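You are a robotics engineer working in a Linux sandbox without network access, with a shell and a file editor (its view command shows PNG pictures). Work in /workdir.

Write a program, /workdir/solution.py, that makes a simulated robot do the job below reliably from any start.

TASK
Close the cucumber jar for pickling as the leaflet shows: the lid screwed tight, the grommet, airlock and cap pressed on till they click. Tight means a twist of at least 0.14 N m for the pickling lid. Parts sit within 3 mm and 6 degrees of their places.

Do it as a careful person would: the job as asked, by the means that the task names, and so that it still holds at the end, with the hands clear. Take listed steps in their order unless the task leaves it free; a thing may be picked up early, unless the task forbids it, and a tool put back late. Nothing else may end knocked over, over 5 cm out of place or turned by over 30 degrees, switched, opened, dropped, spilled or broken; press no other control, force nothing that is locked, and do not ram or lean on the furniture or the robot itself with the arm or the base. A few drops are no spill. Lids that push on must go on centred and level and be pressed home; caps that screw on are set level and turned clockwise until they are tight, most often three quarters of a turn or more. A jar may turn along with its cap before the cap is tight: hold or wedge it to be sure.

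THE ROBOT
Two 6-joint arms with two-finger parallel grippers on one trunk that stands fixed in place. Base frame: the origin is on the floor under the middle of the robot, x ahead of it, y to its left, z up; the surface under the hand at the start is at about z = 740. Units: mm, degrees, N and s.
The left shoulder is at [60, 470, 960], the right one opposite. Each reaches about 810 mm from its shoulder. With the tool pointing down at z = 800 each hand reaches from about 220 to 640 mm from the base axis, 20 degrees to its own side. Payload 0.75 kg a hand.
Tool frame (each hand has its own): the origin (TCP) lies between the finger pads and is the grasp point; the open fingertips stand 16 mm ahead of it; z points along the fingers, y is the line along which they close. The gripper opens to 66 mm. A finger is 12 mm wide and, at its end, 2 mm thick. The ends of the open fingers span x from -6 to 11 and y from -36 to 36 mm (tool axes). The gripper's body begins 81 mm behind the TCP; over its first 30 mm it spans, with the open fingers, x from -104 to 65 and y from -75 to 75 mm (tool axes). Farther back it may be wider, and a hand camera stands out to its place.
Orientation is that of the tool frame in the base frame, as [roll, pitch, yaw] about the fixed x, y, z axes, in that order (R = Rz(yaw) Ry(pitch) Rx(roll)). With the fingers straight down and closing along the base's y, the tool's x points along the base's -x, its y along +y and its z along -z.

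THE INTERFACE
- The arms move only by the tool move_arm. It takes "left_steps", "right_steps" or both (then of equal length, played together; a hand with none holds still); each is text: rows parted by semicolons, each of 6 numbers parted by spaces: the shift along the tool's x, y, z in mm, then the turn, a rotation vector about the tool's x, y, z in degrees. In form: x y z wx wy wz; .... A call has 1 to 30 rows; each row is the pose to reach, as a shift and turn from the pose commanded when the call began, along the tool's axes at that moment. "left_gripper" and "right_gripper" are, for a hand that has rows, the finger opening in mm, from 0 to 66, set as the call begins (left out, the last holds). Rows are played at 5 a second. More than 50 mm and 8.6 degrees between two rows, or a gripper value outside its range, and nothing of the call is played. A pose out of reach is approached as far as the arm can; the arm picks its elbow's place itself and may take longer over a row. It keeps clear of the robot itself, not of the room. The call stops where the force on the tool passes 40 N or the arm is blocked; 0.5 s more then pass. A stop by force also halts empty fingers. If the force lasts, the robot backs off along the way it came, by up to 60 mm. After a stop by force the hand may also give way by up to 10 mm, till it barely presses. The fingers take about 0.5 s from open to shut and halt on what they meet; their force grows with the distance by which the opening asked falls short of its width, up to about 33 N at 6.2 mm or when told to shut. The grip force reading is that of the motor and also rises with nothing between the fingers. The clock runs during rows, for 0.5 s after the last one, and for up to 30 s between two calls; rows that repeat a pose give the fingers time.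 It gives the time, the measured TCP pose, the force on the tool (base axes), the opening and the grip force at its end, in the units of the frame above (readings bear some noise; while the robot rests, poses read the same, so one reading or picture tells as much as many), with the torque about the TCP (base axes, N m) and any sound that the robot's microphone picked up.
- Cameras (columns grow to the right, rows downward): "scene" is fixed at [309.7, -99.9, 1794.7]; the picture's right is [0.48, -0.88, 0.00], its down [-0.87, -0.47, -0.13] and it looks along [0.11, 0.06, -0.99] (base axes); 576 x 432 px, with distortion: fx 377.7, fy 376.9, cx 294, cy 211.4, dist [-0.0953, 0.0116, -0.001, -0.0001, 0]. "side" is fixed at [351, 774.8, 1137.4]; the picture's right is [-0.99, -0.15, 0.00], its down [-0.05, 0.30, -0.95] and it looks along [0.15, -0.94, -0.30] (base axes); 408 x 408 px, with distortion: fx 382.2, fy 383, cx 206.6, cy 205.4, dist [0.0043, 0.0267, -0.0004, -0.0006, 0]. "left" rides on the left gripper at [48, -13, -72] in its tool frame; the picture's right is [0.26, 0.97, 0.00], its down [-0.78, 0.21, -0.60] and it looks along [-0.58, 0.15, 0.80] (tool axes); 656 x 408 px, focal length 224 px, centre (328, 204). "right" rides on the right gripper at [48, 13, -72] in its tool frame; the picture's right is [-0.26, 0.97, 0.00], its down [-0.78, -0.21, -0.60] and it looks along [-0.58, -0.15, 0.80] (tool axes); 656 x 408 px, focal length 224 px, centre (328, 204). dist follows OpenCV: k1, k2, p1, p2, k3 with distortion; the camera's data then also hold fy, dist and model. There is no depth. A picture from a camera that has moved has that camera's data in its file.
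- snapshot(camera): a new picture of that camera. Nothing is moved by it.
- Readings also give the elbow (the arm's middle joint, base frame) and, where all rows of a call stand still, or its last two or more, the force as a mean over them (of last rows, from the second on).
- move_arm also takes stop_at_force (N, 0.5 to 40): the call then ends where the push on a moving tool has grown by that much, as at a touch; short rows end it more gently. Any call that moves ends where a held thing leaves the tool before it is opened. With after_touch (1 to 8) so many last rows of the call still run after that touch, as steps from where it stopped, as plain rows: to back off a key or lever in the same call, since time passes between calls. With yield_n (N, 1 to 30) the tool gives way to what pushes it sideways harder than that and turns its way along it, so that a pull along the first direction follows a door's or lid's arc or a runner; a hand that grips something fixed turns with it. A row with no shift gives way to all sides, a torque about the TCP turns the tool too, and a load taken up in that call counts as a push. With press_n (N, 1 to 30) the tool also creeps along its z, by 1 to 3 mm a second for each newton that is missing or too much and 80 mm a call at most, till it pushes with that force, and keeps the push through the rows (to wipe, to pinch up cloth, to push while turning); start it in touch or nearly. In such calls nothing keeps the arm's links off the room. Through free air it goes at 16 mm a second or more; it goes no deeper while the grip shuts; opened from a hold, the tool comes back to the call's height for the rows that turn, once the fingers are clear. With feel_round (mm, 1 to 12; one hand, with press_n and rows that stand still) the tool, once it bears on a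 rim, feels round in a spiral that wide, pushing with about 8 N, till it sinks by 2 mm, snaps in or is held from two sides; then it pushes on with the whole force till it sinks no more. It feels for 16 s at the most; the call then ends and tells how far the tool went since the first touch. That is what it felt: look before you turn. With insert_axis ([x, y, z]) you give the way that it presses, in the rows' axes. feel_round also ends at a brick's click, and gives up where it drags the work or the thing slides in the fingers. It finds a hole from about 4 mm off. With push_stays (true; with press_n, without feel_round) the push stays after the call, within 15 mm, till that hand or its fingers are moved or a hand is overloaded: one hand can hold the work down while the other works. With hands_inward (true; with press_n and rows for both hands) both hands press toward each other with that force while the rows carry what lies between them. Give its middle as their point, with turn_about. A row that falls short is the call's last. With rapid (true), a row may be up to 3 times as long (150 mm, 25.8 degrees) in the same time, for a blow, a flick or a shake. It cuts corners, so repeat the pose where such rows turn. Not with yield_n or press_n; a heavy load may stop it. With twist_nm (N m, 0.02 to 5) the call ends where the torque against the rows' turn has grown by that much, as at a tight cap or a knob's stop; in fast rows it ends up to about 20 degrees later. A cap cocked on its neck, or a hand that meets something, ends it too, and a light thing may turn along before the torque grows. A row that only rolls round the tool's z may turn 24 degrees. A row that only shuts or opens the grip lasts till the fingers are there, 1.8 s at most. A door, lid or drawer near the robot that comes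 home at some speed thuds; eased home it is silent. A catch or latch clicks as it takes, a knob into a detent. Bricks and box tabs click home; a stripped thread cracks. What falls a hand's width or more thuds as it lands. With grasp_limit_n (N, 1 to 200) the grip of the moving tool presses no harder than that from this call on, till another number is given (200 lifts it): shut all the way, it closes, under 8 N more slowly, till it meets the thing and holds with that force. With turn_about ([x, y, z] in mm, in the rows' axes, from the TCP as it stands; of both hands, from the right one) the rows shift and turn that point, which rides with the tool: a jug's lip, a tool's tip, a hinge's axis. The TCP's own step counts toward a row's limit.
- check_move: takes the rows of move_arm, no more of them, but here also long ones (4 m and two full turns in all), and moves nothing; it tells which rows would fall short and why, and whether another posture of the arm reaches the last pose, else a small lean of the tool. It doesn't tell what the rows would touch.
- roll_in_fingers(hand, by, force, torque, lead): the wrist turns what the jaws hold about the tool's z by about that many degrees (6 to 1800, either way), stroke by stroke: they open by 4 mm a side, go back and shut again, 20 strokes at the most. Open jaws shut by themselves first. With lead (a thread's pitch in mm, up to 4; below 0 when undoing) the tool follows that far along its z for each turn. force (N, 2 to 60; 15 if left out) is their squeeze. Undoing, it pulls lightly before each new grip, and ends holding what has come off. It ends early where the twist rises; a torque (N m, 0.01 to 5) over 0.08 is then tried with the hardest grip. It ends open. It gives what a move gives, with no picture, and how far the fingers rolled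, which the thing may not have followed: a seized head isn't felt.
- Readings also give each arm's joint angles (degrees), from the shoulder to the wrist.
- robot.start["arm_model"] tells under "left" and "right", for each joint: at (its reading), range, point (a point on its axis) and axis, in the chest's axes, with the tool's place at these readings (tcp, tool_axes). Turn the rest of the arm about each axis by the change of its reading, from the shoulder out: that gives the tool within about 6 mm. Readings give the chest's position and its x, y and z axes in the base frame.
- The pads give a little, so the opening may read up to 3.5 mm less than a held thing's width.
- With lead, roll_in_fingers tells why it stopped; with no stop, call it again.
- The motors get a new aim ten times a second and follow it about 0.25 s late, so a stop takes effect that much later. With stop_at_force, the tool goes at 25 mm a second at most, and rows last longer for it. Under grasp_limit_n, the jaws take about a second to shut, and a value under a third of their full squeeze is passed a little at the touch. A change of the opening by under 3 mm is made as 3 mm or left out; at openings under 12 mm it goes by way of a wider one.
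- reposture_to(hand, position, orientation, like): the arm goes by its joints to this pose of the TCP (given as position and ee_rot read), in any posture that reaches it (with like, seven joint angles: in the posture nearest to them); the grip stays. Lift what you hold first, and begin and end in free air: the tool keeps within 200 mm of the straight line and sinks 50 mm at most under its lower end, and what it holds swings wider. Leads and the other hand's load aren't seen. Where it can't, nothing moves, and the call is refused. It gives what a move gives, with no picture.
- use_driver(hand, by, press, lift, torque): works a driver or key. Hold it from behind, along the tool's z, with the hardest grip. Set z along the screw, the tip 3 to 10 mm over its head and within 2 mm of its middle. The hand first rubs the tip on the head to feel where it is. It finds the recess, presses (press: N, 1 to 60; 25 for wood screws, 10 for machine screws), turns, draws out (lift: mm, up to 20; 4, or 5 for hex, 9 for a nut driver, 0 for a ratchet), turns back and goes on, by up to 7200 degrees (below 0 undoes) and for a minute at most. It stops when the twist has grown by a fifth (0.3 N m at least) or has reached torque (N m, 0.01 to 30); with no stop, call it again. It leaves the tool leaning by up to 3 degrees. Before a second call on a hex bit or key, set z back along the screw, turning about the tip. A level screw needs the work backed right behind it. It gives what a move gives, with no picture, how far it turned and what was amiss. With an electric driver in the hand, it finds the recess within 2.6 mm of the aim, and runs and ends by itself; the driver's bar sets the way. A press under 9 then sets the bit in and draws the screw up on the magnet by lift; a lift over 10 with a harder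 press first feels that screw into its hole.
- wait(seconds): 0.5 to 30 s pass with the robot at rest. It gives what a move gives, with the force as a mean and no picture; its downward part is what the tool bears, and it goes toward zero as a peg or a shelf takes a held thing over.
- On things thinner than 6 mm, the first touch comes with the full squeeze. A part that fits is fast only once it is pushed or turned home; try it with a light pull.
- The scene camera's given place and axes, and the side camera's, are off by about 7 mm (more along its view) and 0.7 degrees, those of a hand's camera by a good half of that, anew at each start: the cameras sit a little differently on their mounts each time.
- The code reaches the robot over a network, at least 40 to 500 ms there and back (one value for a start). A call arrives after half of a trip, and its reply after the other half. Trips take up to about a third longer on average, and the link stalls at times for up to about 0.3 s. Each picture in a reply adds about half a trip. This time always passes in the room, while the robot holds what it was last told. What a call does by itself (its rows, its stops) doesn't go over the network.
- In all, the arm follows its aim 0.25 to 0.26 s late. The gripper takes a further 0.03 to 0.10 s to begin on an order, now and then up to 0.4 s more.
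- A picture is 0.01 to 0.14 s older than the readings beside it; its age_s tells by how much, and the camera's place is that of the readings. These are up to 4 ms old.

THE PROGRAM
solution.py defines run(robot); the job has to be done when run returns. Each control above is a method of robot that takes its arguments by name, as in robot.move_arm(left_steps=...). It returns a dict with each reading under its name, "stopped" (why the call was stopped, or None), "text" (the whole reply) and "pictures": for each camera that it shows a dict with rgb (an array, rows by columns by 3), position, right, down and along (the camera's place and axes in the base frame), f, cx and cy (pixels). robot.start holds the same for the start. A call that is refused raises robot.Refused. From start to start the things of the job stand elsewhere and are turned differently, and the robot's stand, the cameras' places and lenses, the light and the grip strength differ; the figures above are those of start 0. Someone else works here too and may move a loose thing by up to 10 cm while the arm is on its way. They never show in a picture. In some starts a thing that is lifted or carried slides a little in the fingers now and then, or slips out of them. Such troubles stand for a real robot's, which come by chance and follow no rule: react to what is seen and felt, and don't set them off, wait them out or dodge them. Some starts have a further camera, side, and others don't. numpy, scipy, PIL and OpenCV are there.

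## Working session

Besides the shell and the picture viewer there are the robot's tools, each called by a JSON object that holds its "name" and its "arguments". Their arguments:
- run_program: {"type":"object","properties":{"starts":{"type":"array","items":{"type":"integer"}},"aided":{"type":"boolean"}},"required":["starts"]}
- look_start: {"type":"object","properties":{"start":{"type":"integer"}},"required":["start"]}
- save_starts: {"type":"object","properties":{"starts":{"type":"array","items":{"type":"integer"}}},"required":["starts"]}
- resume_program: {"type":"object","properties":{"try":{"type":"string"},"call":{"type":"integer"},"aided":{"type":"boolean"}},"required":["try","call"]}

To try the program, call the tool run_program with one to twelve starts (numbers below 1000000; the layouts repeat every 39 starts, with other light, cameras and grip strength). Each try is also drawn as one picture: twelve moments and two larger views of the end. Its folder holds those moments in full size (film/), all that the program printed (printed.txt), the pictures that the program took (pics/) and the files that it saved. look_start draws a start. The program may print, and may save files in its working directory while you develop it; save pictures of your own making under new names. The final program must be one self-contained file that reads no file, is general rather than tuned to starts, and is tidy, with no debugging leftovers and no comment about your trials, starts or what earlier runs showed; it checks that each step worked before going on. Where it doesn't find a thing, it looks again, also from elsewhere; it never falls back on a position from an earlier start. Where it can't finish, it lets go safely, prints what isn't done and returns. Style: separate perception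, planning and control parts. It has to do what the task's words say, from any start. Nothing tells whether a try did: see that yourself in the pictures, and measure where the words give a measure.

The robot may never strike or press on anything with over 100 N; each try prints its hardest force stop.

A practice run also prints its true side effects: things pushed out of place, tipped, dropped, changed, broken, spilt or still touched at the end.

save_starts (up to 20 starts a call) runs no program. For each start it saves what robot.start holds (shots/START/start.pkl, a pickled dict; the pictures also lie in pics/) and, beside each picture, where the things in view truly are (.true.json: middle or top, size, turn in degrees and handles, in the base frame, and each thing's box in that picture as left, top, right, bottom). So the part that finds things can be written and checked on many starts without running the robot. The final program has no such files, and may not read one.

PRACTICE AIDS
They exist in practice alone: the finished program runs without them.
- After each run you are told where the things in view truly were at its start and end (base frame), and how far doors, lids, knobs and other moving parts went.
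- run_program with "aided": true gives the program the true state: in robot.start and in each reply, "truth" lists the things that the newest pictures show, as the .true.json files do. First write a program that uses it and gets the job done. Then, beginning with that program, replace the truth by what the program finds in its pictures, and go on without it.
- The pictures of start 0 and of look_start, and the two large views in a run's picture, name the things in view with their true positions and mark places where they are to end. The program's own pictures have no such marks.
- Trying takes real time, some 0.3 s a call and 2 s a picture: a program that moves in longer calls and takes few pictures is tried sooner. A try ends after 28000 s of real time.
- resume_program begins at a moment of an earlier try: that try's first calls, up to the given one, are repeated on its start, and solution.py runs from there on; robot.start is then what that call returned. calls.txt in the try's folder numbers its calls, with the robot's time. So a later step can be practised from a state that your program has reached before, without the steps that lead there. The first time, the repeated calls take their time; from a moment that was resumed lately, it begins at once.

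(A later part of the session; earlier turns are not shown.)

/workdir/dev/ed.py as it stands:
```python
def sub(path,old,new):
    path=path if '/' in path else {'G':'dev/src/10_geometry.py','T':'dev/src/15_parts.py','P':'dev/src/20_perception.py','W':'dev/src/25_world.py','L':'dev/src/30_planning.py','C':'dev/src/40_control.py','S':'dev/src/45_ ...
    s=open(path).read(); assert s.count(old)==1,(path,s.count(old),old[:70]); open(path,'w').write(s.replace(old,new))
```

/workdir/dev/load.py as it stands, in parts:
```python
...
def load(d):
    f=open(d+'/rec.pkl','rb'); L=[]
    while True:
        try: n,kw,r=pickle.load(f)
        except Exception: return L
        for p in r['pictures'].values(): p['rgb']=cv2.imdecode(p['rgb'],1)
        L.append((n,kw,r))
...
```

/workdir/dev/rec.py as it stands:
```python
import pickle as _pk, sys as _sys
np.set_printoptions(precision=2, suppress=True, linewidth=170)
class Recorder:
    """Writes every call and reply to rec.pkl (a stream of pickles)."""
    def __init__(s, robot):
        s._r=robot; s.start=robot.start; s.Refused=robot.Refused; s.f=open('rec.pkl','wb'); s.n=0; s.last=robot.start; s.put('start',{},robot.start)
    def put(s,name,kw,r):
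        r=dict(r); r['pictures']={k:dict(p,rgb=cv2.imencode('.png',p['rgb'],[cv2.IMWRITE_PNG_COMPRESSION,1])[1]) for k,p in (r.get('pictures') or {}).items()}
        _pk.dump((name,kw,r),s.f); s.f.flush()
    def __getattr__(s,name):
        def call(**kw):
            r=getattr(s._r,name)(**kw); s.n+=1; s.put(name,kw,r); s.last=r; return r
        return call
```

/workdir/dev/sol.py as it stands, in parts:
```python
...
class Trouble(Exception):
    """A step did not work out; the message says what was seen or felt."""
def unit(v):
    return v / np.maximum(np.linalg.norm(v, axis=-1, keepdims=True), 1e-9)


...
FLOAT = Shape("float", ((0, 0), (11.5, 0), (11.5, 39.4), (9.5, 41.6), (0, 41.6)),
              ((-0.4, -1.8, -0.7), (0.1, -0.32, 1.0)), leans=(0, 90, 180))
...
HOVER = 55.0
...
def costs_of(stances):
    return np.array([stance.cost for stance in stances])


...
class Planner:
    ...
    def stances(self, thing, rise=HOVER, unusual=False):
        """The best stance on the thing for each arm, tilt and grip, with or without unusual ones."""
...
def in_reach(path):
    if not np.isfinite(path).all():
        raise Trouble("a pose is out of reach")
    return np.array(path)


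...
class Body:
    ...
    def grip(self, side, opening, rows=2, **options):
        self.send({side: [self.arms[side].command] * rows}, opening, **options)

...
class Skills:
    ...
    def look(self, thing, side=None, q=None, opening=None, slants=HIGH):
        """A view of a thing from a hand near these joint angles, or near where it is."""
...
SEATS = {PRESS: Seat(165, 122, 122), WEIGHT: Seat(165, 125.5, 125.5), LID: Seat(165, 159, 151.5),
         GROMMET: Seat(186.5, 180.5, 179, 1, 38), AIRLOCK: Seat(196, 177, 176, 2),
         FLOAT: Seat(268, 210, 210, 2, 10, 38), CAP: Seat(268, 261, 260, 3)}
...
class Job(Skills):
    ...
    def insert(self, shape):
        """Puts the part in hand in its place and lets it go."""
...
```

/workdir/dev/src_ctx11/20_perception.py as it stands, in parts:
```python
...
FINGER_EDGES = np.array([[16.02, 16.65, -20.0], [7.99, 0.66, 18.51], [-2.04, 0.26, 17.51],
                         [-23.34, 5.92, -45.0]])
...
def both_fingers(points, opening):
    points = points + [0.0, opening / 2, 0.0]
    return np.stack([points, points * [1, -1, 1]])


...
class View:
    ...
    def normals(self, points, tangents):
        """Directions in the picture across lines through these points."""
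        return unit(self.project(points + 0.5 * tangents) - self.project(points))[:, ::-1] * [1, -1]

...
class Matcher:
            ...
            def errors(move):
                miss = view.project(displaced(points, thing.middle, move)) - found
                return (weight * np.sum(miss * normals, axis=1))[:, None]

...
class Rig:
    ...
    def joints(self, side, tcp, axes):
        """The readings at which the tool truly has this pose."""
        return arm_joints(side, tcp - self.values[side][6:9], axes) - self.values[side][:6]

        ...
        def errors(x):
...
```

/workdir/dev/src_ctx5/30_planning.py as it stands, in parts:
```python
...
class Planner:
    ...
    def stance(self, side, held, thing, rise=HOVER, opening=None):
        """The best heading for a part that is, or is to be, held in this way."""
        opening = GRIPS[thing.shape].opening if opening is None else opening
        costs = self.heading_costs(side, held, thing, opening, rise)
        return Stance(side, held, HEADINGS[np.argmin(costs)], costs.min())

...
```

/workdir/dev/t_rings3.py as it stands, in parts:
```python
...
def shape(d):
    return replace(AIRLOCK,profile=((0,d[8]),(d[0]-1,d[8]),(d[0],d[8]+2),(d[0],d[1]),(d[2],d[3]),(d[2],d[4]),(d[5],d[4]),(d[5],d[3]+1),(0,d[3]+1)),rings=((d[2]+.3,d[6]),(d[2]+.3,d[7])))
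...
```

```bash
cd /workdir && cat dev/dbg.py dev/tr.py dev/t_end.py dev/drop.py; ls runs/029_start35 | head -30
```

```text
import os as _os, time as _time, traceback as _tb
NAME={'jar':'cucumber jar','press':'pickle press','weight':'pickling weight','lid':'pickling lid','grommet':'grommet','airlock':'airlock','float':'airlock float','cap':'airlock cap','block':'airlock block'}
DBG=dict(t=0,pic=0,ims={},robot=None)
def log(*a): print('%3d %5.1f'%(DBG['robot'].n,DBG['t']),*a,file=DBG['f'],flush=True)
def _wrap(cls,name,after=None,before=None):
    f=getattr(cls,name)
    def g(*a,**k):
        if before: before(*a,**k)
        r=f(*a,**k)
        if after: after(r,*a,**k)
        return r
    setattr(cls,name,g)
def tilt_of(h): return np.degrees(np.arctan2(-h.axis[0],-h.axis[2]))
def _sent(st,b,commands,opening=None,**k):
    r=DBG['robot'].last; DBG['t']=r['time_s']; side=list(commands)[0]; a=b.arms[side]; p=arm_chain(side,a.q)[2]
    ex={k:str(v)[:90] for k,v in r.items() if k in('heard','stopped') and v is not None}
    log('  mv',side[0],len(commands[side]),'p',p.round(1),'F',a.force.round(1),'tz',a.torque[2],'g',a.opening,a.squeeze,{k:v for k,v in k.items() if not k.endswith(('steps','gripper','_n'))} or '',ex or '')
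_wrap(Body,'send',_sent)
_fit=fit_outline
def fit_outline(view,guess,spread,cover=()):
    f=_fit(view,guess,spread,cover)
    if getattr(view,'n',0) and view.pixel_size(guess.middle)<1.0:
        d=f.thing.foot-guess.foot
        if _sys._getframe(2).f_code.co_name!='sight' and not {'identify','agreed_pose'}&set((_sys._getframe(2).f_code.co_name,_sys._getframe(3).f_code.co_name,_sys._getframe(1).f_code.co_name)): log('    fit p%d'%view.n,guess.shape.name,'%.2f/%.2f/%.2f'%(f.support,f.visible,f.colour),'d',d.round(1),'%.1f deg'%angle_between(f.thing.axis,guess.axis),'foot',f.thing.foot.round(1),'' if f.good else 'BAD')
        im=DBG['ims'].setdefault(view.n,{}); DBG['ims'].pop(view.n-40,0); im[guess.shape.name]=(view.project(outline(f.thing,view.place,4*view.pixel_size(guess.middle))[0]),f.good)
        out=np.clip(255*(view.image/255)**.8,0,255).astype(np.uint8)[:,:,::-1].copy()
        for uv,good in im.values():
            for x,y in np.round(uv).astype(int):
                if 0<=x<out.shape[1] and 0<=y<out.shape[0]: out[y,x]=(255,0,255) if good else (0,0,255)
        cv2.putText(out,str(view.n),(3,14),0,.5,(255,255,0),1); cv2.imwrite('p%03d.png'%view.n,out)
    return f
def _pic(v,b,c):
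    if DBG.get('on'): v.n=DBG['robot'].n; cv2.imwrite('p%03d.png'%v.n,np.clip(v.image,0,255).astype(np.uint8)[:,:,::-1])
_wrap(Body,'picture',_pic)
_wrap(Skills,'survey',lambda r,j:(DBG.update(on=1),log('SURVEY',*['%s %s'%(k.name,t.middle[:2].round()) for k,t in j.world.things.items()])))
_wrap(Skills,'pick',None,lambda j,s:log('PICK',s.held.shape.name,s.side,'tilt %.0f head %.0f cost %.1f'%(tilt_of(s.held),s.heading,s.cost),j.world.things[s.held.shape].middle.round(1)))
_wrap(Skills,'grasp',lambda r,j,s,t:log('HELD',(j.load.foot-s.held.foot).round(1),j.load.axis))
_wrap(Skills,'watch_load',lambda r,j,v,**k:j.hold is DBG['h'] or log('SLID',(j.load.foot-DBG['h'].held.foot).round(1),'%.1f deg'%angle_between(j.load.axis,DBG['h'].held.axis)),lambda j,v,**k:DBG.update(h=j.hold))
for _n in ('sweep','find','find_jar','set_down','centre','put_aside','back_off'): _wrap(Skills,_n,None,lambda *a,_n=_n,**k:log(_n.upper()))
for _n in ('insert','screw','press_home','inspect','find_on_jar','leave'): _wrap(Job,_n,None,lambda *a,_n=_n,**k:log(_n.upper()))
_wrap(Job,'stray',lambda r,j,s:(log('STRAY %.1f'%r,(j.world.things[s].foot-j.world.things[JAR].foot)[:2].round(1))))
_wrap(Job,'lower',lambda r,*a:log('LOWERED',r))
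_wrap(Job,'place',None,lambda j,s:checkpoint(j,s.name))
_wrap(World,'identify',lambda r,w,t,v:log('IDENT',t.shape.name,len(v),r and ('lean %.0f head %.0f'%(angle_between(r.axis,UP),bearing(r.axis)),r.middle.round(1))))
_ap=agreed_pose
def agreed_pose(v,s):
    t=_ap(v,s); log('AGREED',t and (t.foot.round(1),'%.1f deg'%angle_between(t.axis,UP))); return t
def _tr(s,*a): log('TROUBLE',*a)
Trouble.__init__=_tr
def truth(*names):
    T=DBG['robot'].snapshot(camera='scene').get('truth') or []
    log('TRUTH',*['%s %s %s yaw %s tilt %s |'%(n,t['centre'],t['foot_top_z'],t['yaw'],t['tilt']) for n in names for t in T if t['name']==NAME[n]])
class _P(_pk.Pickler):
    def persistent_id(s,o):
        if isinstance(o,Shape): return o.name
        if isinstance(o,Recorder): return 'ROBOT'
    def reducer_override(s,o):
        if isinstance(o,type) and globals().get(o.__name__) is o and o.__module__==Job.__module__: return eval,('__import__("builtins")._G["%s"]'%o.__name__,)
        if isinstance(o,View): return _pk.copyreg._reconstructor if 0 else __import__('copyreg')._reconstructor,(View,object,None),{**o.__dict__,'image':None if o.image is None else np.zeros(o.image.shape[:2]+(0,),np.uint8),'free':None,'cache':{}}
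        return NotImplemented
class _U(_pk.Unpickler):
    def persistent_load(s,n): return DBG['robot'] if n=='ROBOT' else globals()[n.upper()]
__import__('builtins')._G=globals()
def checkpoint(job,tag,extra=None):
    n=DBG['robot'].n; log('CHECKPOINT',tag,'call',n)
    with open('ck_%s.pkl'%tag,'wb') as f: _P(f).dump((job,extra,n))
def restore(path):
    job,extra,DBG['robot'].n=_U(open('/workdir/runs/'+path+'.pkl','rb')).load(); DBG['on']=1
    for a in job.body.arms.values(): a.__dict__.setdefault('mounts',[a.__dict__.get('mount')]*9)
    return job,extra
def begin(robot):
    DBG['f']=open('log.txt','w'); DBG['robot']=Recorder(robot); return DBG['robot']
_wrap(Skills,'step',lambda r,*a,**k:log('    off',r.round(1)))
_wrap(Job,'swing',lambda r,j,*a,**k:log('    swung',r[0].round(0),j.arm.torque[2]))
_wrap(Planner,'stroke',lambda r,*a:log('STROKE',r[0].side,'tilt %.0f head %.0f cost %.1f'%(tilt_of(r[0].held),r[0].heading,r[0].cost),r[1]))
_run=run
def run(robot):
    try: _run(begin(robot))
    except Exception: log('CRASH',_tb.format_exc()); raise
    log('END rss',__import__('resource').getrusage(0).ru_maxrss//1024,'cpu %.0f'%_time.process_time())
"""tr.py run from to [name..]: log lines between two call numbers, with the truth."""
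import sys; sys.path.insert(0,'/workdir/dev')
from load import *
run,a,b=sys.argv[1],int(sys.argv[2]),int(sys.argv[3]); names=sys.argv[4:]
L=load('/workdir/runs/'+run); done=set(); last={}
for line in open(f'/workdir/runs/{run}/log.txt'):
    try: n=int(line.split()[0])
    except Exception: continue
    if a<=n<=b:
        w=line.split(); o=' '.join(w[:1]+w[2:])[:150].replace('[ ','[')
        if n not in done and n<len(L):
            done.add(n)
            for t in L[n][2].get('truth') or []:
                s='%s t%s'%(np.array(t['centre'],int),t.get('tilt'))
                if any(t['name'].endswith(x) for x in names) and last.get(t['name'])!=s: o+='  T %s %s'%(t['name'].split()[-1][:3],s); last[t['name']]=s
        if w[2]=='off': print('   ',' '.join(w[2:]),end='\n')
        else: print(o)
"""t_end.py run..: true end positions relative to the jar (aided runs)."""
import sys; sys.path.insert(0,'/workdir/dev')
from load import *
for run in sys.argv[1:]:
    L=load('/workdir/runs/'+run); T={}
    for x in L:
        for t in x[2].get('truth') or []: T[t['name']]=t
    j=np.array(T['cucumber jar']['centre'])
    print(run,'jar',j[:2],*['%s (%.0f,%.0f) %.0f t%s |'%(k.split()[-1][:5],*(np.array(t['centre'])-j)[:2],t['centre'][2],t.get('tilt')) for k,t in T.items() if k.split()[-1] in('press','weight','lid','grommet','airlock','float','cap')])
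# practice only: lets each part fall once on its way, as a slip would
DROP=dict(done=set(),job=None,rnd=np.random.default_rng(),at={})
_wrap(Job,'place',None,lambda j,s:DROP.update(job=j))
_send=Body.send
def _dsend(b,commands,opening=None,**k):
    j=DROP['job']
    if j and j.hold and j.hold.side in commands and j.load.shape not in DROP['done'] and _sys._getframe(1).f_code.co_name=='travel':
        side,shape=j.hold.side,j.load.shape; rows=commands[side]; a=b.arms[side]
        left=DROP['at'].setdefault(shape,DROP['rnd'].uniform(30,330))
        P=arm_chain(side,np.vstack([a.command,rows]))[2]; s=np.cumsum(np.linalg.norm(np.diff(P,axis=0),axis=1))
        near=level_length(P[1:]-j.world.things[JAR].foot)<60
        hit=np.flatnonzero((s>left)|near)
        if len(hit):
            i=max(hit[0],1); DROP['done'].add(shape); log('DROP',shape.name,P[i].round())
            _send(b,{side:rows[:i]}); _send(b,{side:[rows[min(i,len(rows)-1)]]*2},min(a.opening+10,66)); _send(b,{side:[a.command]*4},0,grasp_limit_n=30)
            return 'the held thing left the tool (practice)'
        DROP['at'][shape]=left-s[-1]
    return _send(b,commands,opening,**k)
Body.send=_dsend
calls.txt
ck_airlock.pkl
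ck_cap.pkl
ck_float.pkl
ck_grommet.pkl
ck_lid.pkl
ck_press.pkl
ck_weight.pkl
film
film.png
log.txt
p019.png
p022.png
p025.png
p029.png
p039.png
p042.png
p050.png
p052.png
p055.png
p069.png
p075.png
p078.png
p081.png
p089.png
p099.png
p101.png
p105.png
p107.png
p110.png
```

```bash
cd /workdir && for s in 29 35; do echo "== $s"; grep -n "CHECKPOINT\|TROUBLE\|PICK\|SLID\|LOWERED\|DROP\|IDENT\|END" runs/029_start$s/log.txt | cut -c1-140; done
```

```text
== 29
11: 19  42.4 CHECKPOINT press call 19
12: 19  42.4 PICK press left tilt 6 head 315 cost 0.8 [484.5  52.4 759.2]
36: 36  71.6 PICK press right tilt 6 head 60 cost 0.6 [330.2   0.3 759.2]
87: 64 111.3 LOWERED True
106: 73 121.6 CHECKPOINT weight call 73
107: 73 121.6 PICK weight right tilt 24 head 75 cost 1.9 [ 588.9 -102.4  756.8]
161:105 160.3 LOWERED True
198:124 183.4 CHECKPOINT lid call 124
199:124 183.4 PICK lid left tilt 36 head 305 cost 3.4 [578.7 270.2 757.8]
252:152 223.9 LOWERED True
318:198 311.0 CHECKPOINT grommet call 198
319:198 311.0 PICK grommet right tilt 6 head 45 cost 0.7 [ 582.1 -327.6  748.2]
342:214 334.5 SLID [-0.4  0.1  0.3] 0.4 deg
352:218 339.6 LOWERED True
386:239 364.0 CHECKPOINT airlock call 239
387:239 364.0 PICK airlock right tilt 117 head 345 cost 27.5 [ 570.7 -187.3  756.5]
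417:258 423.5 PICK airlock left tilt 48 head 0 cost 3.5 [371.4  59.6 756.5]
440:272 462.3 SLID [1.4 0.7 0.4] 0.8 deg
468:285 476.1 LOWERED True
482:296 490.9 CHECKPOINT float call 296
483:296 490.9 PICK float right tilt 18 head 20 cost 1.4 [ 440.1 -172.5  760.8]
530:323 528.0 TROUBLE nothing bears the float where the jar was
566:347 567.3 IDENT float 2 ('lean 0 head 0', array([330.4,   4.7, 760.6]))
567:347 567.3 PICK float right tilt 18 head 60 cost 1.2 [330.4   4.7 760.6]
601:367 594.9 LOWERED True
618:375 603.6 CHECKPOINT cap call 375
619:375 603.6 PICK cap right tilt 12 head 60 cost 1.4 [ 419.  -252.5  746. ]
662:400 635.5 LOWERED True
702:425 668.3 END rss 216 cpu 128
== 35
11: 19  39.9 CHECKPOINT press call 19
12: 19  39.9 PICK press left tilt 0 head 325 cost 0.5 [414.5 217.3 759.2]
36: 36  67.1 PICK press right tilt 0 head 60 cost 0.5 [330.5  19.7 759.2]
92: 69 108.7 LOWERED True
105: 75 114.9 CHECKPOINT weight call 75
106: 75 114.9 PICK weight left tilt -6 head 315 cost 1.0 [289.4 242.  756.8]
140: 96 146.6 PICK weight right tilt 0 head 60 cost 1.0 [329.9  19.6 756.8]
192:126 185.2 LOWERED True
211:136 195.7 TROUBLE the weight does not show in the jar
225:145 207.2 CHECKPOINT lid call 145
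226:145 207.2 PICK lid right tilt 30 head 50 cost 1.8 [498.3  44.  757.8]
272:169 235.6 LOWERED True
341:216 315.6 CHECKPOINT grommet call 216
342:216 315.6 PICK grommet right tilt 6 head 60 cost 0.6 [315.5 -88.3 748.2]
361:230 335.8 SLID [-0.   0.1  0.5] 0.1 deg
385:241 347.2 LOWERED True
415:260 368.3 CHECKPOINT airlock call 260
416:260 368.3 PICK airlock right tilt -72 head 170 cost 2.7 [ 377.5 -266.1  756.5]
436:273 402.1 SLID [ 0.3  0.4 -0.1] 0.4 deg
468:289 417.8 LOWERED True
482:299 430.0 CHECKPOINT float call 299
483:299 430.0 PICK float right tilt 12 head 80 cost 1.7 [ 366.2 -351.3  760.8]
516:319 457.7 LOWERED True
525:323 462.0 CHECKPOINT cap call 323
526:323 462.0 PICK cap right tilt 36 head 65 cost 37.3 [606.7 -36.9 746. ]
543:333 483.5 TROUBLE there is no clear way for the arm
570:349 516.5 IDENT cap 1 ('lean 180 head 0', array([331.7,  81.2, 744.7]))
573:353 522.7 IDENT cap 2 ('lean 0 head 0', array([331.6,  81.3, 746.1]))
574:353 522.7 PICK cap right tilt 12 head 60 cost 1.0 [331.6  81.3 746.1]
613:376 554.5 LOWERED True
654:400 583.8 END rss 217 cpu 87
```

```bash
cd /workdir && python3 dev/tr.py 029_start29 305 323 float airlock; echo; python3 dev/tr.py 029_start35 128 145 weight press; echo;  python3 dev/tr.py 029_start35 323 335 cap
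```

```text
305 mv r 4 p [432.7 -168. 846.8] F [-0.5 0. -2.5] tz -0.02 g 22.3 8.5  T flo [ 438 -173  817] t0  T air [459 -73 962] t0
306 fit p306 float 1.00/0.72/0.96 d [1.6 0.6 -0.2] 1.2 deg foot [440.6 -174.6 796.3]  T flo [ 438 -173  818] t0
306 INSERT
307 mv r 12 p [432.5 -67.7 1106.8] F [-4.6 -5.3 -4.6] tz -0.01 g 22.3 8.3  T flo [ 437  -72 1078] t1
308 fit p308 float 0.98/0.73/1.00 d [1.2 1.3 -0.1] 1.0 deg foot [439.6 -73. 1056.7]
308 fit p308 lid 0.95/0.57/1.00 d [-0. -2.6 -0.6] 0.0 deg foot [461.5 -74.2 892.2]
309 mv r 3 p [455.1 -67.5 1083.6] F [-4.2 -3.6 -2.6] tz -0.04 g 22.3 9.1  T flo [ 459  -71 1054] t1
310 mv r 2 p [456.7 -67.7 1062.6] F [5.9 5.9 2.1] tz -0.05 g 22.3 8.8  T flo [ 461  -72 1033] t1
311 fit p311 float 0.99/0.73/1.00 d [1.1 1.2 -0.1] 0.9 deg foot [463.5 -72.8 1012. ]
311 fit p311 airlock 0.93/0.90/0.93 d [-1.1 -0.5 0.1] 0.0 deg foot [460.4 -74.7 917.1]
311 fit p311 lid 1.00/0.42/1.00 d [0.8 0.4 -0.3] 0.0 deg foot [461.2 -74.3 892. ]
312 mv r 2 p [455.3 -67.8 1062.4] F [6. 6.4 2.6] tz -0.02 g 22.3 8.9  T flo [ 459  -71 1033] t0
    off [-0.2 0.6 24.1]
313 mv r 2 p [456.1 -68.9 1059.6] F [5.8 5.6 2.6] tz -0.01 g 22.3 8.5  T flo [ 460  -73 1030] t1
    off [ 0.7 -0.7 21.3]
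314 mv r 2 p [454.8 -69.2 1059.3] F [-0.1 0.8 -1.5] tz -0.04 g 22.3 8.8  T flo [ 458  -73 1030] t0
    off [-0.8 -1.1 21. ]
315 mv r 2 p [456. -67.5 1061.1] F [6.2 6.1 3. ] tz 0.01 g 22.3 8.4  T flo [ 460  -71 1031] t1
    off [ 0.8 1.1 22.8]
316 mv r 2 p [455.4 -68.3 1060.1] F [4.6 4.3 1. ] tz 0.07 g 22.3 8.9  T flo [ 459  -72 1031] t1
    off [ 0.1 0.3 21.8]
317 mv r 2 p [455.2 -69. 1059.9] F [2.8 2.5 1.6] tz -0.01 g 22.3 8.6  T flo [ 459  -73 1030] t0
    off [-0.2 -0.6 21.6]
318 mv r 2 p [455.9 -68.8 1058.9] F [3.6 4.8 2.4] tz -0.03 g 22.3 8.9  T flo [ 460  -72 1030] t0
    off [ 0.6 -0.4 20.6]
319 mv r 2 p [454.6 -67.2 1053.7] F [3.9 4.1 2. ] tz 0.01 g 22.3 8.8  T flo [ 458  -71 1024] t0
    off [-1.2 1.4 15.4]
320 mv r 3 p [455.2 -69.1 1043.6] F [5.3 4.9 2.1] tz -0.05 g 22.3 8.9  T flo [ 459  -73 1014] t1
    off [-0.6 -1.2 5.3]
321 mv r 2 p [456.5 -68.1 1041.3] F [2.5 3.3 2.4] tz 0.04 g 22.3 8.7  T flo [ 460  -72 1012] t0
    off [0.8 0. 3. ]
322 mv r 2 p [456.3 -67.9 1034.2] F [5.8 5.9 1.5] tz 0.0 g 22.3 9.2  T flo [ 460  -72 1005] t1
    off [ 0.5 0.1 -4.1]
323 fit p323 float 0.94/0.72/1.00 d [1.3 1.3 -0.1] 1.1 deg foot [462.8 -73.1 983.8]
323 TROUBLE nothing bears the float where the jar was
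323 BACK_OFF

128 mv r 2 p [468.9 -104.9 899.8] F [0.4 0.4 -0.1] tz -0.03 g 29.1 33.5  T pre [ 470 -116  882] t0  T wei [ 469 -117  883] t0
    off [-1.2 -1. -1.1]
129 mv r 2 p [468.8 -104.5 899.9] F [-0.3 0. -1.3] tz -0.04 g 29.1 32.7  T pre [ 470 -117  881] t0
    off [-1.3 -0.6 -1. ]
130 mv r 2 p [470.4 -104.9 900.2] F [-1.3 -1.2 -1.5] tz 0.02 g 29.1 33.3  T wei [ 471 -117  883] t0
    off [ 0.6 -1.1 -0.7]
131 mv r 2 p [469.9 -102.9 900.1] F [1. 0.6 -1.3] tz -0.04 g 29.1 32.6  T pre [ 470 -116  881] t0  T wei [ 470 -115  883] t0
    off [-0. 1.3 -0.8]
132 mv r 2 p [470.1 -103.5 900.2] F [-1.3 -1.6 -0.8] tz -0.01 g 29.1 32.7
    off [ 0.2 0.6 -0.7]
133 mv r 2 p [470.6 -104. 900.5] F [-0.6 -0.1 -0.7] tz -0.02 g 37.0 0.1  T wei [ 470 -116  883] t0
134 mv r 4 p [471.8 -102.8 973.6] F [-5.3 -5.2 -1.9] tz -0.02 g 37.0 0.1
135 mv r 3 p [481.2 -92.5 1010.8] F [-5.9 -4.9 -1.5] tz -0.03 g 66.1 0.0
136 fit p136 weight 0.35/1.00/0.88 d [0.1 -0.1 -0.7] 0.0 deg foot [462.9 -113.7 864.8] BAD
136 TROUBLE the weight does not show in the jar
136 BACK_OFF
137 mv r 3 p [481.3 -92.2 1001.1] F [1.5 1.8 -0.7] tz -0.01 g 66.1 0.0
137 FIND_JAR
138 mv r 3 p [480.8 -94.2 971.1] F [6.5 6.1 2.1] tz -0.05 g 66.1 0.0
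139 fit p139 weight 0.90/1.00/1.00 d [-1.4 -1.2 -2.1] 0.0 deg foot [461.4 -114.7 863.4]
139 FIND_ON_JAR
140 mv r 4 p [476.2 -115.8 1004.3] F [5.3 4.7 1.5] tz -0.06 g 66.1 0.2
142 mv r 3 p [452. -116. 1000.5] F [5.4 4.4 0.5] tz 0.0 g 66.1 0.1
143 fit p141 press 0.72/1.00/0.62 d [4.3 4.8 1.9] 0.0 deg foot [465.1 -111. 863.2]
143 AGREED (array([462.8, -113.7, 864.3]), '0.9 deg')
144 mv r 4 p [479. -107. 1002.8] F [-7.1 -5.9 -3.4] tz -0.07 g 66.1 0.1
145 fit p145 weight 0.95/1.00/1.00 d [0.8 1.1 0.8] 0.0 deg foot [463.6 -112.5 865.1]
145 STRAY 0.5 [-0.4 0.3]
145 CHECKPOINT lid call 145
145 PICK lid right tilt 30 head 50 cost 1.8 [498.3 44. 757.8]

323 fit p323 lid 1.00/0.33/1.00 d [0.4 1.4 0.8] 0.0 deg foot [463.3 -112.7 892.7]  T cap [614 -39 746] t0
323 fit p323 float 0.67/1.00/0.88 d [-0.4 -0.2 1.1] 0.0 deg foot [462.9 -112.9 951.1]
323 CHECKPOINT cap call 323
323 PICK cap right tilt 36 head 65 cost 37.3 [606.7 -36.9 746. ]
324 mv r 25 p [607.9 -36.2 824.5] F [4. 2.9 -0.5] tz 0.02 g 50.4 0.1
325 fit p325 cap 0.92/0.90/1.00 d [0.3 0.5 -0.1] 0.0 deg foot [607. -36.4 739.9]
325 fit p325 cap 0.92/0.90/1.00 d [0.1 0.3 -0.2] 0.0 deg foot [607. -36.5 739.8]
326 mv r 3 p [606.1 -35.9 776.8] F [-3.6 -2. 1.6] tz -0.01 g 50.4 0.0
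327 fit p327 cap 0.91/1.00/1.00 d [-0.1 0. -0.6] 0.0 deg foot [606.9 -36.5 739.2]
328 mv r 3 p [605.1 -36.9 764. ] F [-7. -4.8 2.5] tz 0.09 g 50.4 0.0
    off [-1.4 -0.9 -0.8]
329 mv r 2 p [608.2 -36.1 765.4] F [-4. -3.6 0.9] tz -0.01 g 50.4 0.0
    off [1.9 0. 0.7]
330 mv r 2 p [606.3 -35.9 764.3] F [1.6 0.6 0.9] tz -0.01 g 50.4 0.1
    off [-0.2 0.2 -0.5]
331 mv r 4 p [606.2 -35.9 764.2] F [-3.2 -2.1 1.8] tz 0.02 g 39.5 9.2
331 HELD [-0.1 -0. -0.6] [-0.6 0. -0.8]
332 mv r 4 p [606.5 -37.7 810.3] F [0.8 0.6 -2.1] tz 0.0 g 39.5 9.1  T cap [613 -42 792] t1
333 fit p333 cap 0.90/0.73/1.00 d [0.2 0.6 -0.1] 0.9 deg foot [606.2 -38.5 785. ]
333 INSERT
333 TROUBLE there is no clear way for the arm
333 BACK_OFF
334 mv r 3 p [606. -38.4 807.7] F [6.3 4.3 -1.4] tz -0.05 g 39.5 9.6  T cap [613 -42 789] t1
335 mv r 4 p [606.2 -38.5 862.7] F [1.9 1.1 -1.5] tz 0.04 g 39.5 9.5  T cap [612 -43 844] t2
335 FIND_JAR
```

```bash
cd /workdir && cat dev/pm.py | head -30; python3 dev/pm.py 029_start35:136 029_start35:145
```

```text
"""pm.py run:n[:x,y,w,h] ... -> /tmp/m.png (montage of overlays)"""
import sys,cv2,numpy as np
ims=[]
for a in sys.argv[1:]:
    p=a.split(':'); im=cv2.imread(f'/workdir/runs/{p[0]}/p{int(p[1]):03d}.png')
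    if len(p)>2:
        if p[2]=='z':
            m=(im[...,1]==0)&(im[...,2]==255); ys,xs=np.nonzero(m); cx,cy=(int(np.median(xs)),int(np.median(ys))) if len(xs) else (328,204)
            x,y,w,h=np.clip(cx-109,0,656-218),np.clip(cy-68,0,408-136),218,136
        else: x,y,w,h=map(int,p[2].split(','))
        im=cv2.resize(im[y:y+h,x:x+w],(656,408),interpolation=cv2.INTER_CUBIC)
    cv2.putText(im,a,(60,14),0,.5,(255,255,0),1); ims.append(im)
c=2 if len(ims)<=6 else 3
while len(ims)%c: ims.append(ims[0]*0)
cv2.imwrite('/tmp/m.png',np.vstack([np.hstack(ims[i:i+c]) for i in range(0,len(ims),c)]))
```

View /tmp/m.png

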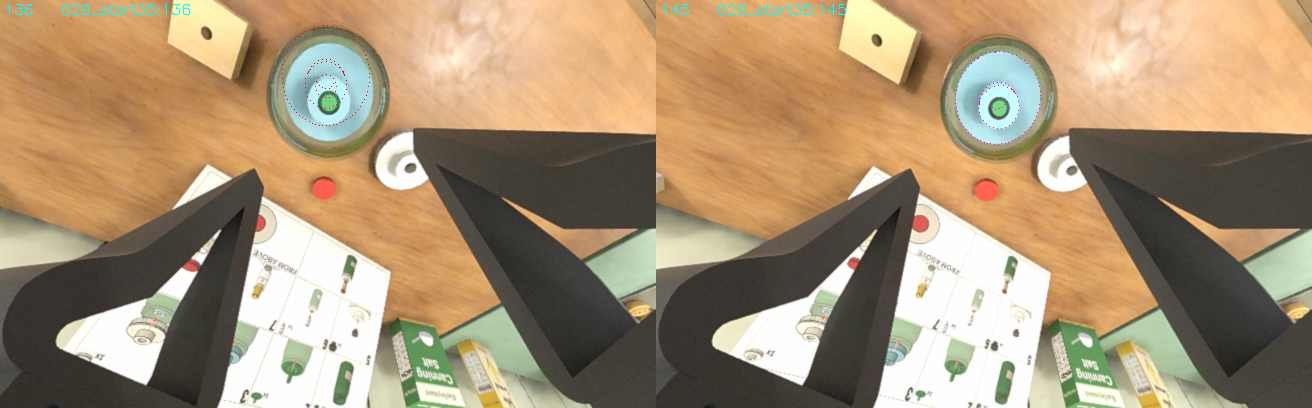

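```bash
cd /workdir && cat dev/load.py dev/ck.py | head -70; python3 - <<'E'
import sys; sys.path.insert(0,'/workdir/dev')
from load import *
L=load('/workdir/runs/029_start35')
for n in (134,135,136,137,138,139):
    name,args,r=L[n][:3]
    print(n,name,{k:(v if len(str(v))<300 else str(v)[:300]) for k,v in args.items()})
    print('   ',r.get('time_s'),r.get('right_position'),r.get('right_ee_rot'),r.get('right_joint angles'))
    for c,p in (r.get('pictures') or {}).items(): print('   pic',c,{k:v for k,v in p.items() if k!='rgb'})
    print('   ',r['text'][:400])
E
```

```text
import pickle,cv2,glob,json,numpy as np
def load(d):
    f=open(d+'/rec.pkl','rb'); L=[]
    while True:
        try: n,kw,r=pickle.load(f)
        except Exception: return L
        for p in r['pictures'].values(): p['rgb']=cv2.imdecode(p['rgb'],1)
        L.append((n,kw,r))
def truth0(s):
    T={}
    for f in glob.glob(f'/workdir/shots/{s}/pics/*.true.json'):
        for t in json.load(open(f))['things']: T[t['name']]=t
    return T
def montage(ims,cols,out,sc=1):
    ims=[cv2.resize(i,None,fx=sc,fy=sc,interpolation=cv2.INTER_AREA if sc<1 else cv2.INTER_CUBIC) for i in ims]
    h=max(i.shape[0] for i in ims);w=max(i.shape[1] for i in ims)
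    W=np.zeros((h*-(-len(ims)//cols),w*cols,3),np.uint8)
    for k,im in enumerate(ims): W[h*(k//cols):h*(k//cols)+im.shape[0],w*(k%cols):w*(k%cols)+im.shape[1]]=im
    cv2.imwrite(out,W[:,:,::-1])
def obstacles(T,G):
    about,UP,O=G['about'],G['UP'],G['Obstacle']; out=[]; t=T.get('pickling leaflet')
    if t: a=about(2,t['yaw']+90)[:,0]; c=np.cross(UP,a); out.append(O(np.r_[t['centre'][:2],740]-98*a,(UP*.47-a*.883,a,c,-c,UP),(0,200,214,214,268)))
    t=T.get('airlock block')
    if t: x,y,_=about(2,t['yaw']).T; out.append(O(np.r_[t['centre'][:2],740],(x,-x,y,-y,UP),(36,36,31,31,28)))
    return out
"""Offline: load a checkpoint of a run and its recording."""
import sys,os,pickle,numpy as np
sys.path.insert(0,'/workdir/dev')
from load import *
import builtins
G={'__name__':'solx'}
import types
mod=types.ModuleType('solx'); sys.modules['solx']=mod
exec(compile(open('/workdir/dev/sol.py').read(),'sol.py','exec'),mod.__dict__)
globals().update({k:v for k,v in mod.__dict__.items() if not k.startswith('__')})
builtins._G=mod.__dict__
np.set_printoptions(precision=2,suppress=True,linewidth=170)
class U(pickle.Unpickler):
    def persistent_load(s,n): return None if n=='ROBOT' else mod.__dict__[n.upper()]
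def ck(run,tag): return U(open(f'/workdir/runs/{run}/ck_{tag}.pkl','rb')).load()[0]
def rec(run): return load('/workdir/runs/'+run)
def qof(r,side):
    return arm_joints(side,np.array(r[side+'_position'],float),Rotation.from_euler('xyz',r[side+'_ee_rot'],degrees=True).as_matrix())
def viewof(job,L,n):
    name,kw,r=L[n]; cam=kw['camera']
    op=next(x[2][cam+'_grip_width'] for x in L[n::-1] if cam+'_grip_width' in x[2]) if cam in SIDES else None
    v=View(cam,r['pictures'][cam])
    if cam in SIDES: a=Arm(cam,next(x[2] for x in L[n::-1] if cam+'_grip_width' in x[2])); a.read_view(v)
    return job.rig.aim(v)
def short(run,n):
    L=[]; f=open(f'/workdir/runs/{run}/rec.pkl','rb')
    for i in range(n):
        nm,kw,r=pickle.load(f)
        for p in r['pictures'].values(): p['rgb']=cv2.imdecode(p['rgb'],1)
        L.append((nm,kw,r))
    return L
class Leaflet: pass
mod.Leaflet=Leaflet
def upgrade(job,run):
    """Old checkpoints: obstacles from the survey."""
    w=job.world
    if not hasattr(w,'obstacles'):
        j0=ck(run,'press'); L=short(run,18); V=[viewof(j0,L,i) for i in range(1,18) if L[i][0]=='snapshot']; th=j0.world.others(BLOCK)
        w.obstacles=list(filter(None,(find_leaflet([v for v in V if v.camera=='scene'][-1],th),find_block(V,th)))); w.remove(BLOCK)
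    return job
134 move_arm {'right_steps': '-2.771 -0.778 -18.854 -0.243 -0.593 0.151; -4.366 -1.871 -37.821 -0.276 -0.795 0.361; -5.386 -3.179 -56.820 -0.249 -0.572 0.587; -6.079 -3.953 -68.018 -0.286 0.368 0.763'}
    194.2 [471.8, -102.8, 973.6] [-176.3, 4.1, -134.5] [43.0, 39.7, 0.0, 46.5, -3.5, 89.5, -2.6]
    time_s: 194.2
left_position: [301.7, 539.7, 1111.9]
left_ee_rot: [179.6, -0.1, 170.0]
left_ft_force: [0.3, -0.3, 0.5]
left_torque: [0.02, 0.03, 0.01]
left_grip_width: 37.2
left_grip_force: 0.0
left_joint angles: [-15.8, -19.6, 0.0, 100.3, -0.4, 99.3, -25.9]
left_elbow: [17.0, 458.0, 1263.2]
right_position: [471.8, -102.8, 973.6]
right_ee_rot: [-176.3, 4.1, -134.5]
right_ft_force: [-5.3, -5.2, -1.9
135 move_arm {'right_steps': '-7.013 0.067 -10.631 0.065 -0.225 0.087; -14.493 -0.020 -21.830 0.014 -0.090 0.423; -15.895 -0.953 -32.530 -0.013 -0.366 0.655', 'right_gripper': 66.0}
    195.7 [481.2, -92.5, 1010.8] [-176.7, 4.7, -135.5] [43.0, 48.8, 0.0, 22.3, -3.3, 104.1, -2.4]
    time_s: 195.7
left_position: [301.7, 539.7, 1111.9]
left_ee_rot: [179.6, -0.1, 170.0]
left_ft_force: [1.6, 0.8, 0.1]
left_torque: [0.01, 0.0, 0.06]
left_grip_width: 37.2
left_grip_force: 0.0
left_joint angles: [-15.8, -19.6, 0.0, 100.3, -0.4, 99.3, -25.9]
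left_elbow: [17.0, 458.0, 1263.2]
right_position: [481.2, -92.5, 1010.8]
right_ee_rot: [-176.7, 4.7, -135.5]
right_ft_force: [-5.9, -4.9, -1.5]

136 snapshot {'camera': 'right'}
    None None None None
   pic right {'position': array([ 431. , -117.7, 1076.1]), 'right': array([-0.492 ,  0.8697, -0.0385]), 'down': array([0.6402, 0.3916, 0.6609]), 'along': array([ 0.5899,  0.3005, -0.7494]), 'f': 223.9, 'cx': 328.0, 'cy': 204.0, 'age_s': 0.036}
    taken
137 move_arm {'right_steps': '0.295 -0.063 -1.043 -0.022 0.062 0.040; 0.603 -0.124 -2.083 -0.043 0.123 0.080; 0.924 -0.184 -3.120 -0.065 0.185 0.119'}
    197.5 [481.3, -92.2, 1001.1] [-176.7, 3.5, -135.5] [43.0, 50.1, 0.0, 21.9, -3.3, 104.5, -2.4]
    time_s: 197.5
left_position: [301.6, 539.8, 1111.9]
left_ee_rot: [179.6, -0.1, 170.0]
left_ft_force: [0.9, -0.7, -0.7]
left_torque: [0.01, 0.01, 0.03]
left_grip_width: 37.2
left_grip_force: 0.0
left_joint angles: [-15.8, -19.6, 0.0, 100.3, -0.4, 99.3, -26.0]
left_elbow: [17.0, 458.0, 1263.2]
right_position: [481.3, -92.2, 1001.1]
right_ee_rot: [-176.7, 3.5, -135.5]
right_ft_force: [1.5, 1.8, -0.7]
138 move_arm {'right_steps': '0.205 0.854 11.005 -0.002 0.449 -0.038; 3.080 1.613 21.626 0.120 0.226 -0.176; 5.127 1.938 32.218 0.138 0.469 -0.387', 'right_gripper': 66.0}
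    198.9 [480.8, -94.2, 971.1] [-176.4, 3.3, -135.2] [43.0, 45.4, 0.0, 36.7, -3.5, 94.6, -2.2]
    time_s: 198.9
left_position: [301.6, 539.8, 1111.9]
left_ee_rot: [179.6, -0.1, 170.0]
left_ft_force: [0.5, 0.2, 0.3]
left_torque: [-0.01, -0.02, 0.0]
left_grip_width: 37.2
left_grip_force: 0.0
left_joint angles: [-15.8, -19.6, 0.0, 100.3, -0.4, 99.3, -26.0]
left_elbow: [17.0, 458.0, 1263.2]
right_position: [480.8, -94.2, 971.1]
right_ee_rot: [-176.4, 3.3, -135.2]
right_ft_force: [6.5, 6.1, 2.1]
ri
139 snapshot {'camera': 'right'}
    None None None None
   pic right {'position': array([ 431.6, -118.5, 1039.4]), 'right': array([-0.4985,  0.8656, -0.0471]), 'down': array([0.6415, 0.4049, 0.6515]), 'along': array([ 0.5831,  0.2947, -0.7571]), 'f': 223.9, 'cx': 328.0, 'cy': 204.0, 'age_s': 0.044}
    taken
```

```bash
cd /workdir && cp -r dev/src dev/src_ctx13 && cat dev/ed.py dev/build.py && awk 'length>100 {print FILENAME":"FNR": "$0}' dev/src/*.py; python3 -m pyflakes --version; python3 -m pycodestyle --version; python3 -m black --version
```

```text
def sub(path,old,new):
    path=path if '/' in path else {'G':'dev/src/10_geometry.py','T':'dev/src/15_parts.py','P':'dev/src/20_perception.py','W':'dev/src/25_world.py','L':'dev/src/30_planning.py','C':'dev/src/40_control.py','S':'dev/src/45_skills.py','J':'dev/src/50_job.py'}[path]
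    s=open(path).read(); assert s.count(old)==1,(path,s.count(old),old[:70]); open(path,'w').write(s.replace(old,new))
"""build.py [extra.py ...]: concatenates dev/src/*.py (+ dev extras) into solution.py; always writes dev/sol.py (clean)."""
import sys,glob
src='\n\n'.join(open(f).read().rstrip('\n')+'\n' for f in sorted(glob.glob('dev/src/*.py')))
open('dev/sol.py','w').write(src)
if sys.argv[1:]!=['lib']:
    for e in sys.argv[1:]: src+='\n\n'+open('dev/'+e).read()
    open('solution.py','w').write(src); compile(src,'solution.py','exec')
print(len(src.splitlines()),'lines')
dev/src/10_geometry.py:118:     """Shift (mm) of a point of the tool and turn (degrees) of the tool, per degree of each joint."""
dev/src/20_perception.py:155:             rows += [(radius, height, a, 0, 0, c) for a, c in zip(angle[shows], (first ^ second)[shows])]
dev/src/20_perception.py:157:             cosine = (radius - normals[i, 1] / normals[i, 0] * (local[2] - height)) / max(distance, 1e-6)
dev/src/20_perception.py:159:             rows += [(*(corners[i] + runs[i] * (k + 0.5) / count), sign * np.arccos(cosine), *runs[i], 1)
dev/src/20_perception.py:435:         self.priors = {camera: (np.zeros(16), np.diag(doubt**-2.0)) for camera, doubt in doubts.items()}
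dev/src/20_perception.py:484:         points = both_fingers(np.array([FINGER_EDGES[i] + t * runs[i] for i, t in picks]), view.opening)
dev/src/20_perception.py:496:         shifts = np.stack(np.meshgrid(*[np.arange(-11.0, 12)] * 2, np.arange(-10.5, 11, 1.5)), -1).reshape(-1, 1, 3)
dev/src/20_perception.py:521:             scatter = np.linalg.inv(information + 1e-4 * np.eye(3)) + (0.2 + 0.2 * pixel)**2 * np.eye(3) + depth**2 * along
dev/src/20_perception.py:538:                     local = np.einsum("ni,nij->nj", marks[[s.landmark for s in group]] - places, axes)
dev/src/20_perception.py:540:                     rows.append(np.einsum("nij,nj->ni", [s.root for s in group], local - [s.point for s in group]))
dev/src/20_perception.py:546:         stiffness = block_diag(*(self.priors[camera][1] for camera in cameras), 1e-4 * np.eye(len(marks)))
dev/src/25_world.py:22:     count, labels = cv2.connectedComponents(cv2.morphologyEx(mask, cv2.MORPH_CLOSE, np.ones((5, 5))))
dev/src/25_world.py:165:         """Fits in the views that show the part, turned end for end if it lies so and fits better."""
dev/src/30_planning.py:211:         """The best stance on the thing for each arm, tilt and grip, with or without unusual ones."""
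dev/src/30_planning.py:281:         table = np.array([finish] + [costs_of(self.stances(rest, HOVER, unusual)) for rest in rests])
dev/src/40_control.py:115:         paths = {side: in_reach([self.arms[side].command, *rows]) for side, rows in commands.items()}
dev/src/45_skills.py:306:         view = self.look(known, side, self.planner.joints(stance, known, HOVER), stance.grip.opening)
python3.13: No module named pyflakes
python3.13: No module named pycodestyle
python3.13: No module named black
```

```bash
cd /workdir && cat > /tmp/e1.py <<'E'
import sys; sys.path.insert(0,'/workdir/dev')
from ed import sub
sub('G','''"""Shift (mm) of a point of the tool and turn (degrees) of the tool, per degree of each joint."""''',
 '''"""The shift of a point of the tool and the turn of the tool, per degree of each joint."""''')
sub('P','''            rows += [(radius, height, a, 0, 0, c) for a, c in zip(angle[shows], (first ^ second)[shows])]
        if normals[i, 0] > 0.3:
            cosine = (radius - normals[i, 1] / normals[i, 0] * (local[2] - height)) / max(distance, 1e-6)
            count = int(min(np.linalg.norm(runs[i]) / spacing, 30)) if abs(cosine) < 1 else 0
            rows += [(*(corners[i] + runs[i] * (k + 0.5) / count), sign * np.arccos(cosine), *runs[i], 1)
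                     for k in range(count) for sign in (-1, 1)]
''','''            contour = (first ^ second)[shows]
            rows += [(radius, height, a, 0, 0, c) for a, c in zip(angle[shows], contour)]
        if normals[i, 0] > 0.3:
            taper = normals[i, 1] / normals[i, 0]
            cosine = (radius - taper * (local[2] - height)) / max(distance, 1e-6)
            count = int(min(np.linalg.norm(runs[i]) / spacing, 30)) if abs(cosine) < 1 else 0
            flank = [corners[i] + runs[i] * (k + 0.5) / count for k in range(count)]
            rows += [(*point, sign * np.arccos(cosine), *runs[i], 1)
                     for point in flank for sign in (-1, 1)]
''')
sub('P','''        self.priors = {camera: (np.zeros(16), np.diag(doubt**-2.0)) for camera, doubt in doubts.items()}
''','''        self.priors = {camera: (np.zeros(16), np.diag(doubt**-2.0))
                       for camera, doubt in doubts.items()}
''')
sub('P','''        points = both_fingers(np.array([FINGER_EDGES[i] + t * runs[i] for i, t in picks]), view.opening)
        tangents = both_fingers(unit(runs[[i for i, _ in picks]]), 0)
        points, tangents = points.reshape(-1, 3), tangents.reshape(-1, 3)
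''','''        points = np.array([FINGER_EDGES[i] + t * runs[i] for i, t in picks])
        points = both_fingers(points, view.opening).reshape(-1, 3)
        tangents = both_fingers(unit(runs[[i for i, _ in picks]]), 0).reshape(-1, 3)
''')
sub('P','''        shifts = np.stack(np.meshgrid(*[np.arange(-11.0, 12)] * 2, np.arange(-10.5, 11, 1.5)), -1).reshape(-1, 1, 3)
''','''        span = np.arange(-11.0, 12)
        shifts = np.stack(np.meshgrid(span, span, np.arange(-10.5, 11, 1.5)), -1).reshape(-1, 1, 3)
''')
sub('P','''            scatter = np.linalg.inv(information + 1e-4 * np.eye(3)) + (0.2 + 0.2 * pixel)**2 * np.eye(3) + depth**2 * along
''','''            scatter = (np.linalg.inv(information + 1e-4 * np.eye(3))
                       + (0.2 + 0.2 * pixel)**2 * np.eye(3) + depth**2 * along)
''')
sub('P','''                    local = np.einsum("ni,nij->nj", marks[[s.landmark for s in group]] - places, axes)
                    local[:, :2] *= 1 + values[15] / 100
                    rows.append(np.einsum("nij,nj->ni", [s.root for s in group], local - [s.point for s in group]))
''','''                    rays = marks[[s.landmark for s in group]] - places
                    local = np.einsum("ni,nij->nj", rays, axes)
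                    local[:, :2] *= 1 + values[15] / 100
                    misses = local - [s.point for s in group]
                    rows.append(np.einsum("nij,nj->ni", [s.root for s in group], misses))
''')
sub('P','''        mean = np.concatenate([*(self.priors[camera][0] for camera in cameras), marks])
        stiffness = block_diag(*(self.priors[camera][1] for camera in cameras), 1e-4 * np.eye(len(marks)))
''','''        means, stiffnesses = zip(*(self.priors[camera] for camera in cameras))
        mean = np.concatenate([*means, marks])
        stiffness = block_diag(*stiffnesses, 1e-4 * np.eye(len(marks)))
''')
sub('P','''        """Refits the errors and the landmarks to all sightings; returns each one's misfit."""''','''        """Refits the errors and the landmarks to all sightings."""''')
sub('P','''        return np.linalg.norm(errors(x), axis=1)''','')
sub('W','''    count, labels = cv2.connectedComponents(cv2.morphologyEx(mask, cv2.MORPH_CLOSE, np.ones((5, 5))))
''','''    mask = cv2.morphologyEx(mask, cv2.MORPH_CLOSE, np.ones((5, 5)))
    count, labels = cv2.connectedComponents(mask)
''')
sub('W','''"""Fits in the views that show the part, turned end for end if it lies so and fits better."""''','''"""Fits in the views that show the part; a lying one is also tried end for end."""''')
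sub('L','''"""The best stance on the thing for each arm, tilt and grip, with or without unusual ones."""''','''"""The best stance on the thing for each arm, tilt and grip; unusual ones if asked."""''')
sub('L','''        table = np.array([finish] + [costs_of(self.stances(rest, HOVER, unusual)) for rest in rests])
''','''        table = np.array([finish] + [costs_of(self.stances(at, HOVER, unusual)) for at in rests])
''')
sub('C','''        paths = {side: in_reach([self.arms[side].command, *rows]) for side, rows in commands.items()}
''','''        paths = {side: in_reach([self.arms[side].command, *commands[side]]) for side in commands}
''')
sub('S','''        view = self.look(known, side, self.planner.joints(stance, known, HOVER), stance.grip.opening)
''','''        hover = self.planner.joints(stance, known, HOVER)
        view = self.look(known, side, hover, stance.grip.opening)
''')
sub('J','''        if height < -3.5 and not bears:
            raise Trouble(f"nothing bears the {shape.name} where the jar was")
        return height < (SEATS[shape].gate - 7 if shape is FLOAT else 3.5)
''','''        if shape is FLOAT:
            return height < SEATS[shape].gate - 7
        if height < -3.5 and not bears:
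            raise Trouble(f"nothing bears the {shape.name} where the jar was")
        return height < 3.5
''')
E
python3 /tmp/e1.py && python3 dev/build.py lib && awk 'length>100 {print FILENAME":"FNR": "$0}' dev/src/*.py; grep -n "adjust(" dev/src/*.py dev/dbg.py; tail -5 dev/src/20_perception.py
```

```text
2338 lines
dev/src/20_perception.py:532:    def adjust(self, scales=(2.5,)):
dev/src/25_world.py:126:        self.adjust(views, (20, 8, 3))
dev/src/25_world.py:131:            self.adjust(views)
dev/src/25_world.py:134:    def adjust(self, views, scales=(2.5,)):
dev/src/25_world.py:135:        self.rig.adjust(scales)
dev/src/45_skills.py:206:        world.adjust([view])
        for scale in scales:
            x, _ = gauss_newton(errors, x, mean, stiffness, scale)
        self.values = dict(zip(cameras, x[:size].reshape(-1, 16)))
        self.landmarks = list(np.column_stack([x[size:].reshape(-1, 2), heights]))
```

```bash
cd /workdir && python3 - <<'E'
import sys; sys.path.insert(0,'/workdir/dev')
from load import *
import pickle
for s in (29,32,33,34,35,36,37,38):
    f=open(f'/workdir/runs/029_start{s}/rec.pkl','rb'); Y=[]
    while True:
        try: n,kw,r=pickle.load(f)
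        except Exception: break
        for t in r.get('truth') or []:
            if t['name']=='cucumber jar': Y.append((t['yaw'],*t['centre'][:2]))
    print(s,Y[0],Y[-1],len(Y))
E
df -h /workdir /tmp | cat; du -sh runs; python3 dev/build.py rec.py dbg.py; cp dev/sol.py dev/sol_030.py
```

```text
29 (-9.0, 459.0, -72.0) (-10.0, 459.0, -73.0) 426
32 (-58.0, 471.0, -49.0) (-57.0, 472.0, -49.0) 356
33 (153.0, 369.0, -119.0) (154.0, 368.0, -120.0) 307
34 (-106.0, 402.0, -154.0) (-106.0, 402.0, -154.0) 323
35 (-78.0, 471.0, -116.0) (-79.0, 471.0, -117.0) 401
36 (-66.0, 390.0, -86.0) (-69.0, 390.0, -86.0) 304
37 (-97.0, 501.0, -141.0) (-100.0, 500.0, -143.0) 434
38 (-80.0, 418.0, -185.0) (-82.0, 417.0, -186.0) 343
Filesystem      Size  Used Avail Use% Mounted on
/dev/vda        252G  6.2G   75G   8% /
/dev/vda        252G  6.2G   75G   8% /
3.4G	runs
2435 lines
```

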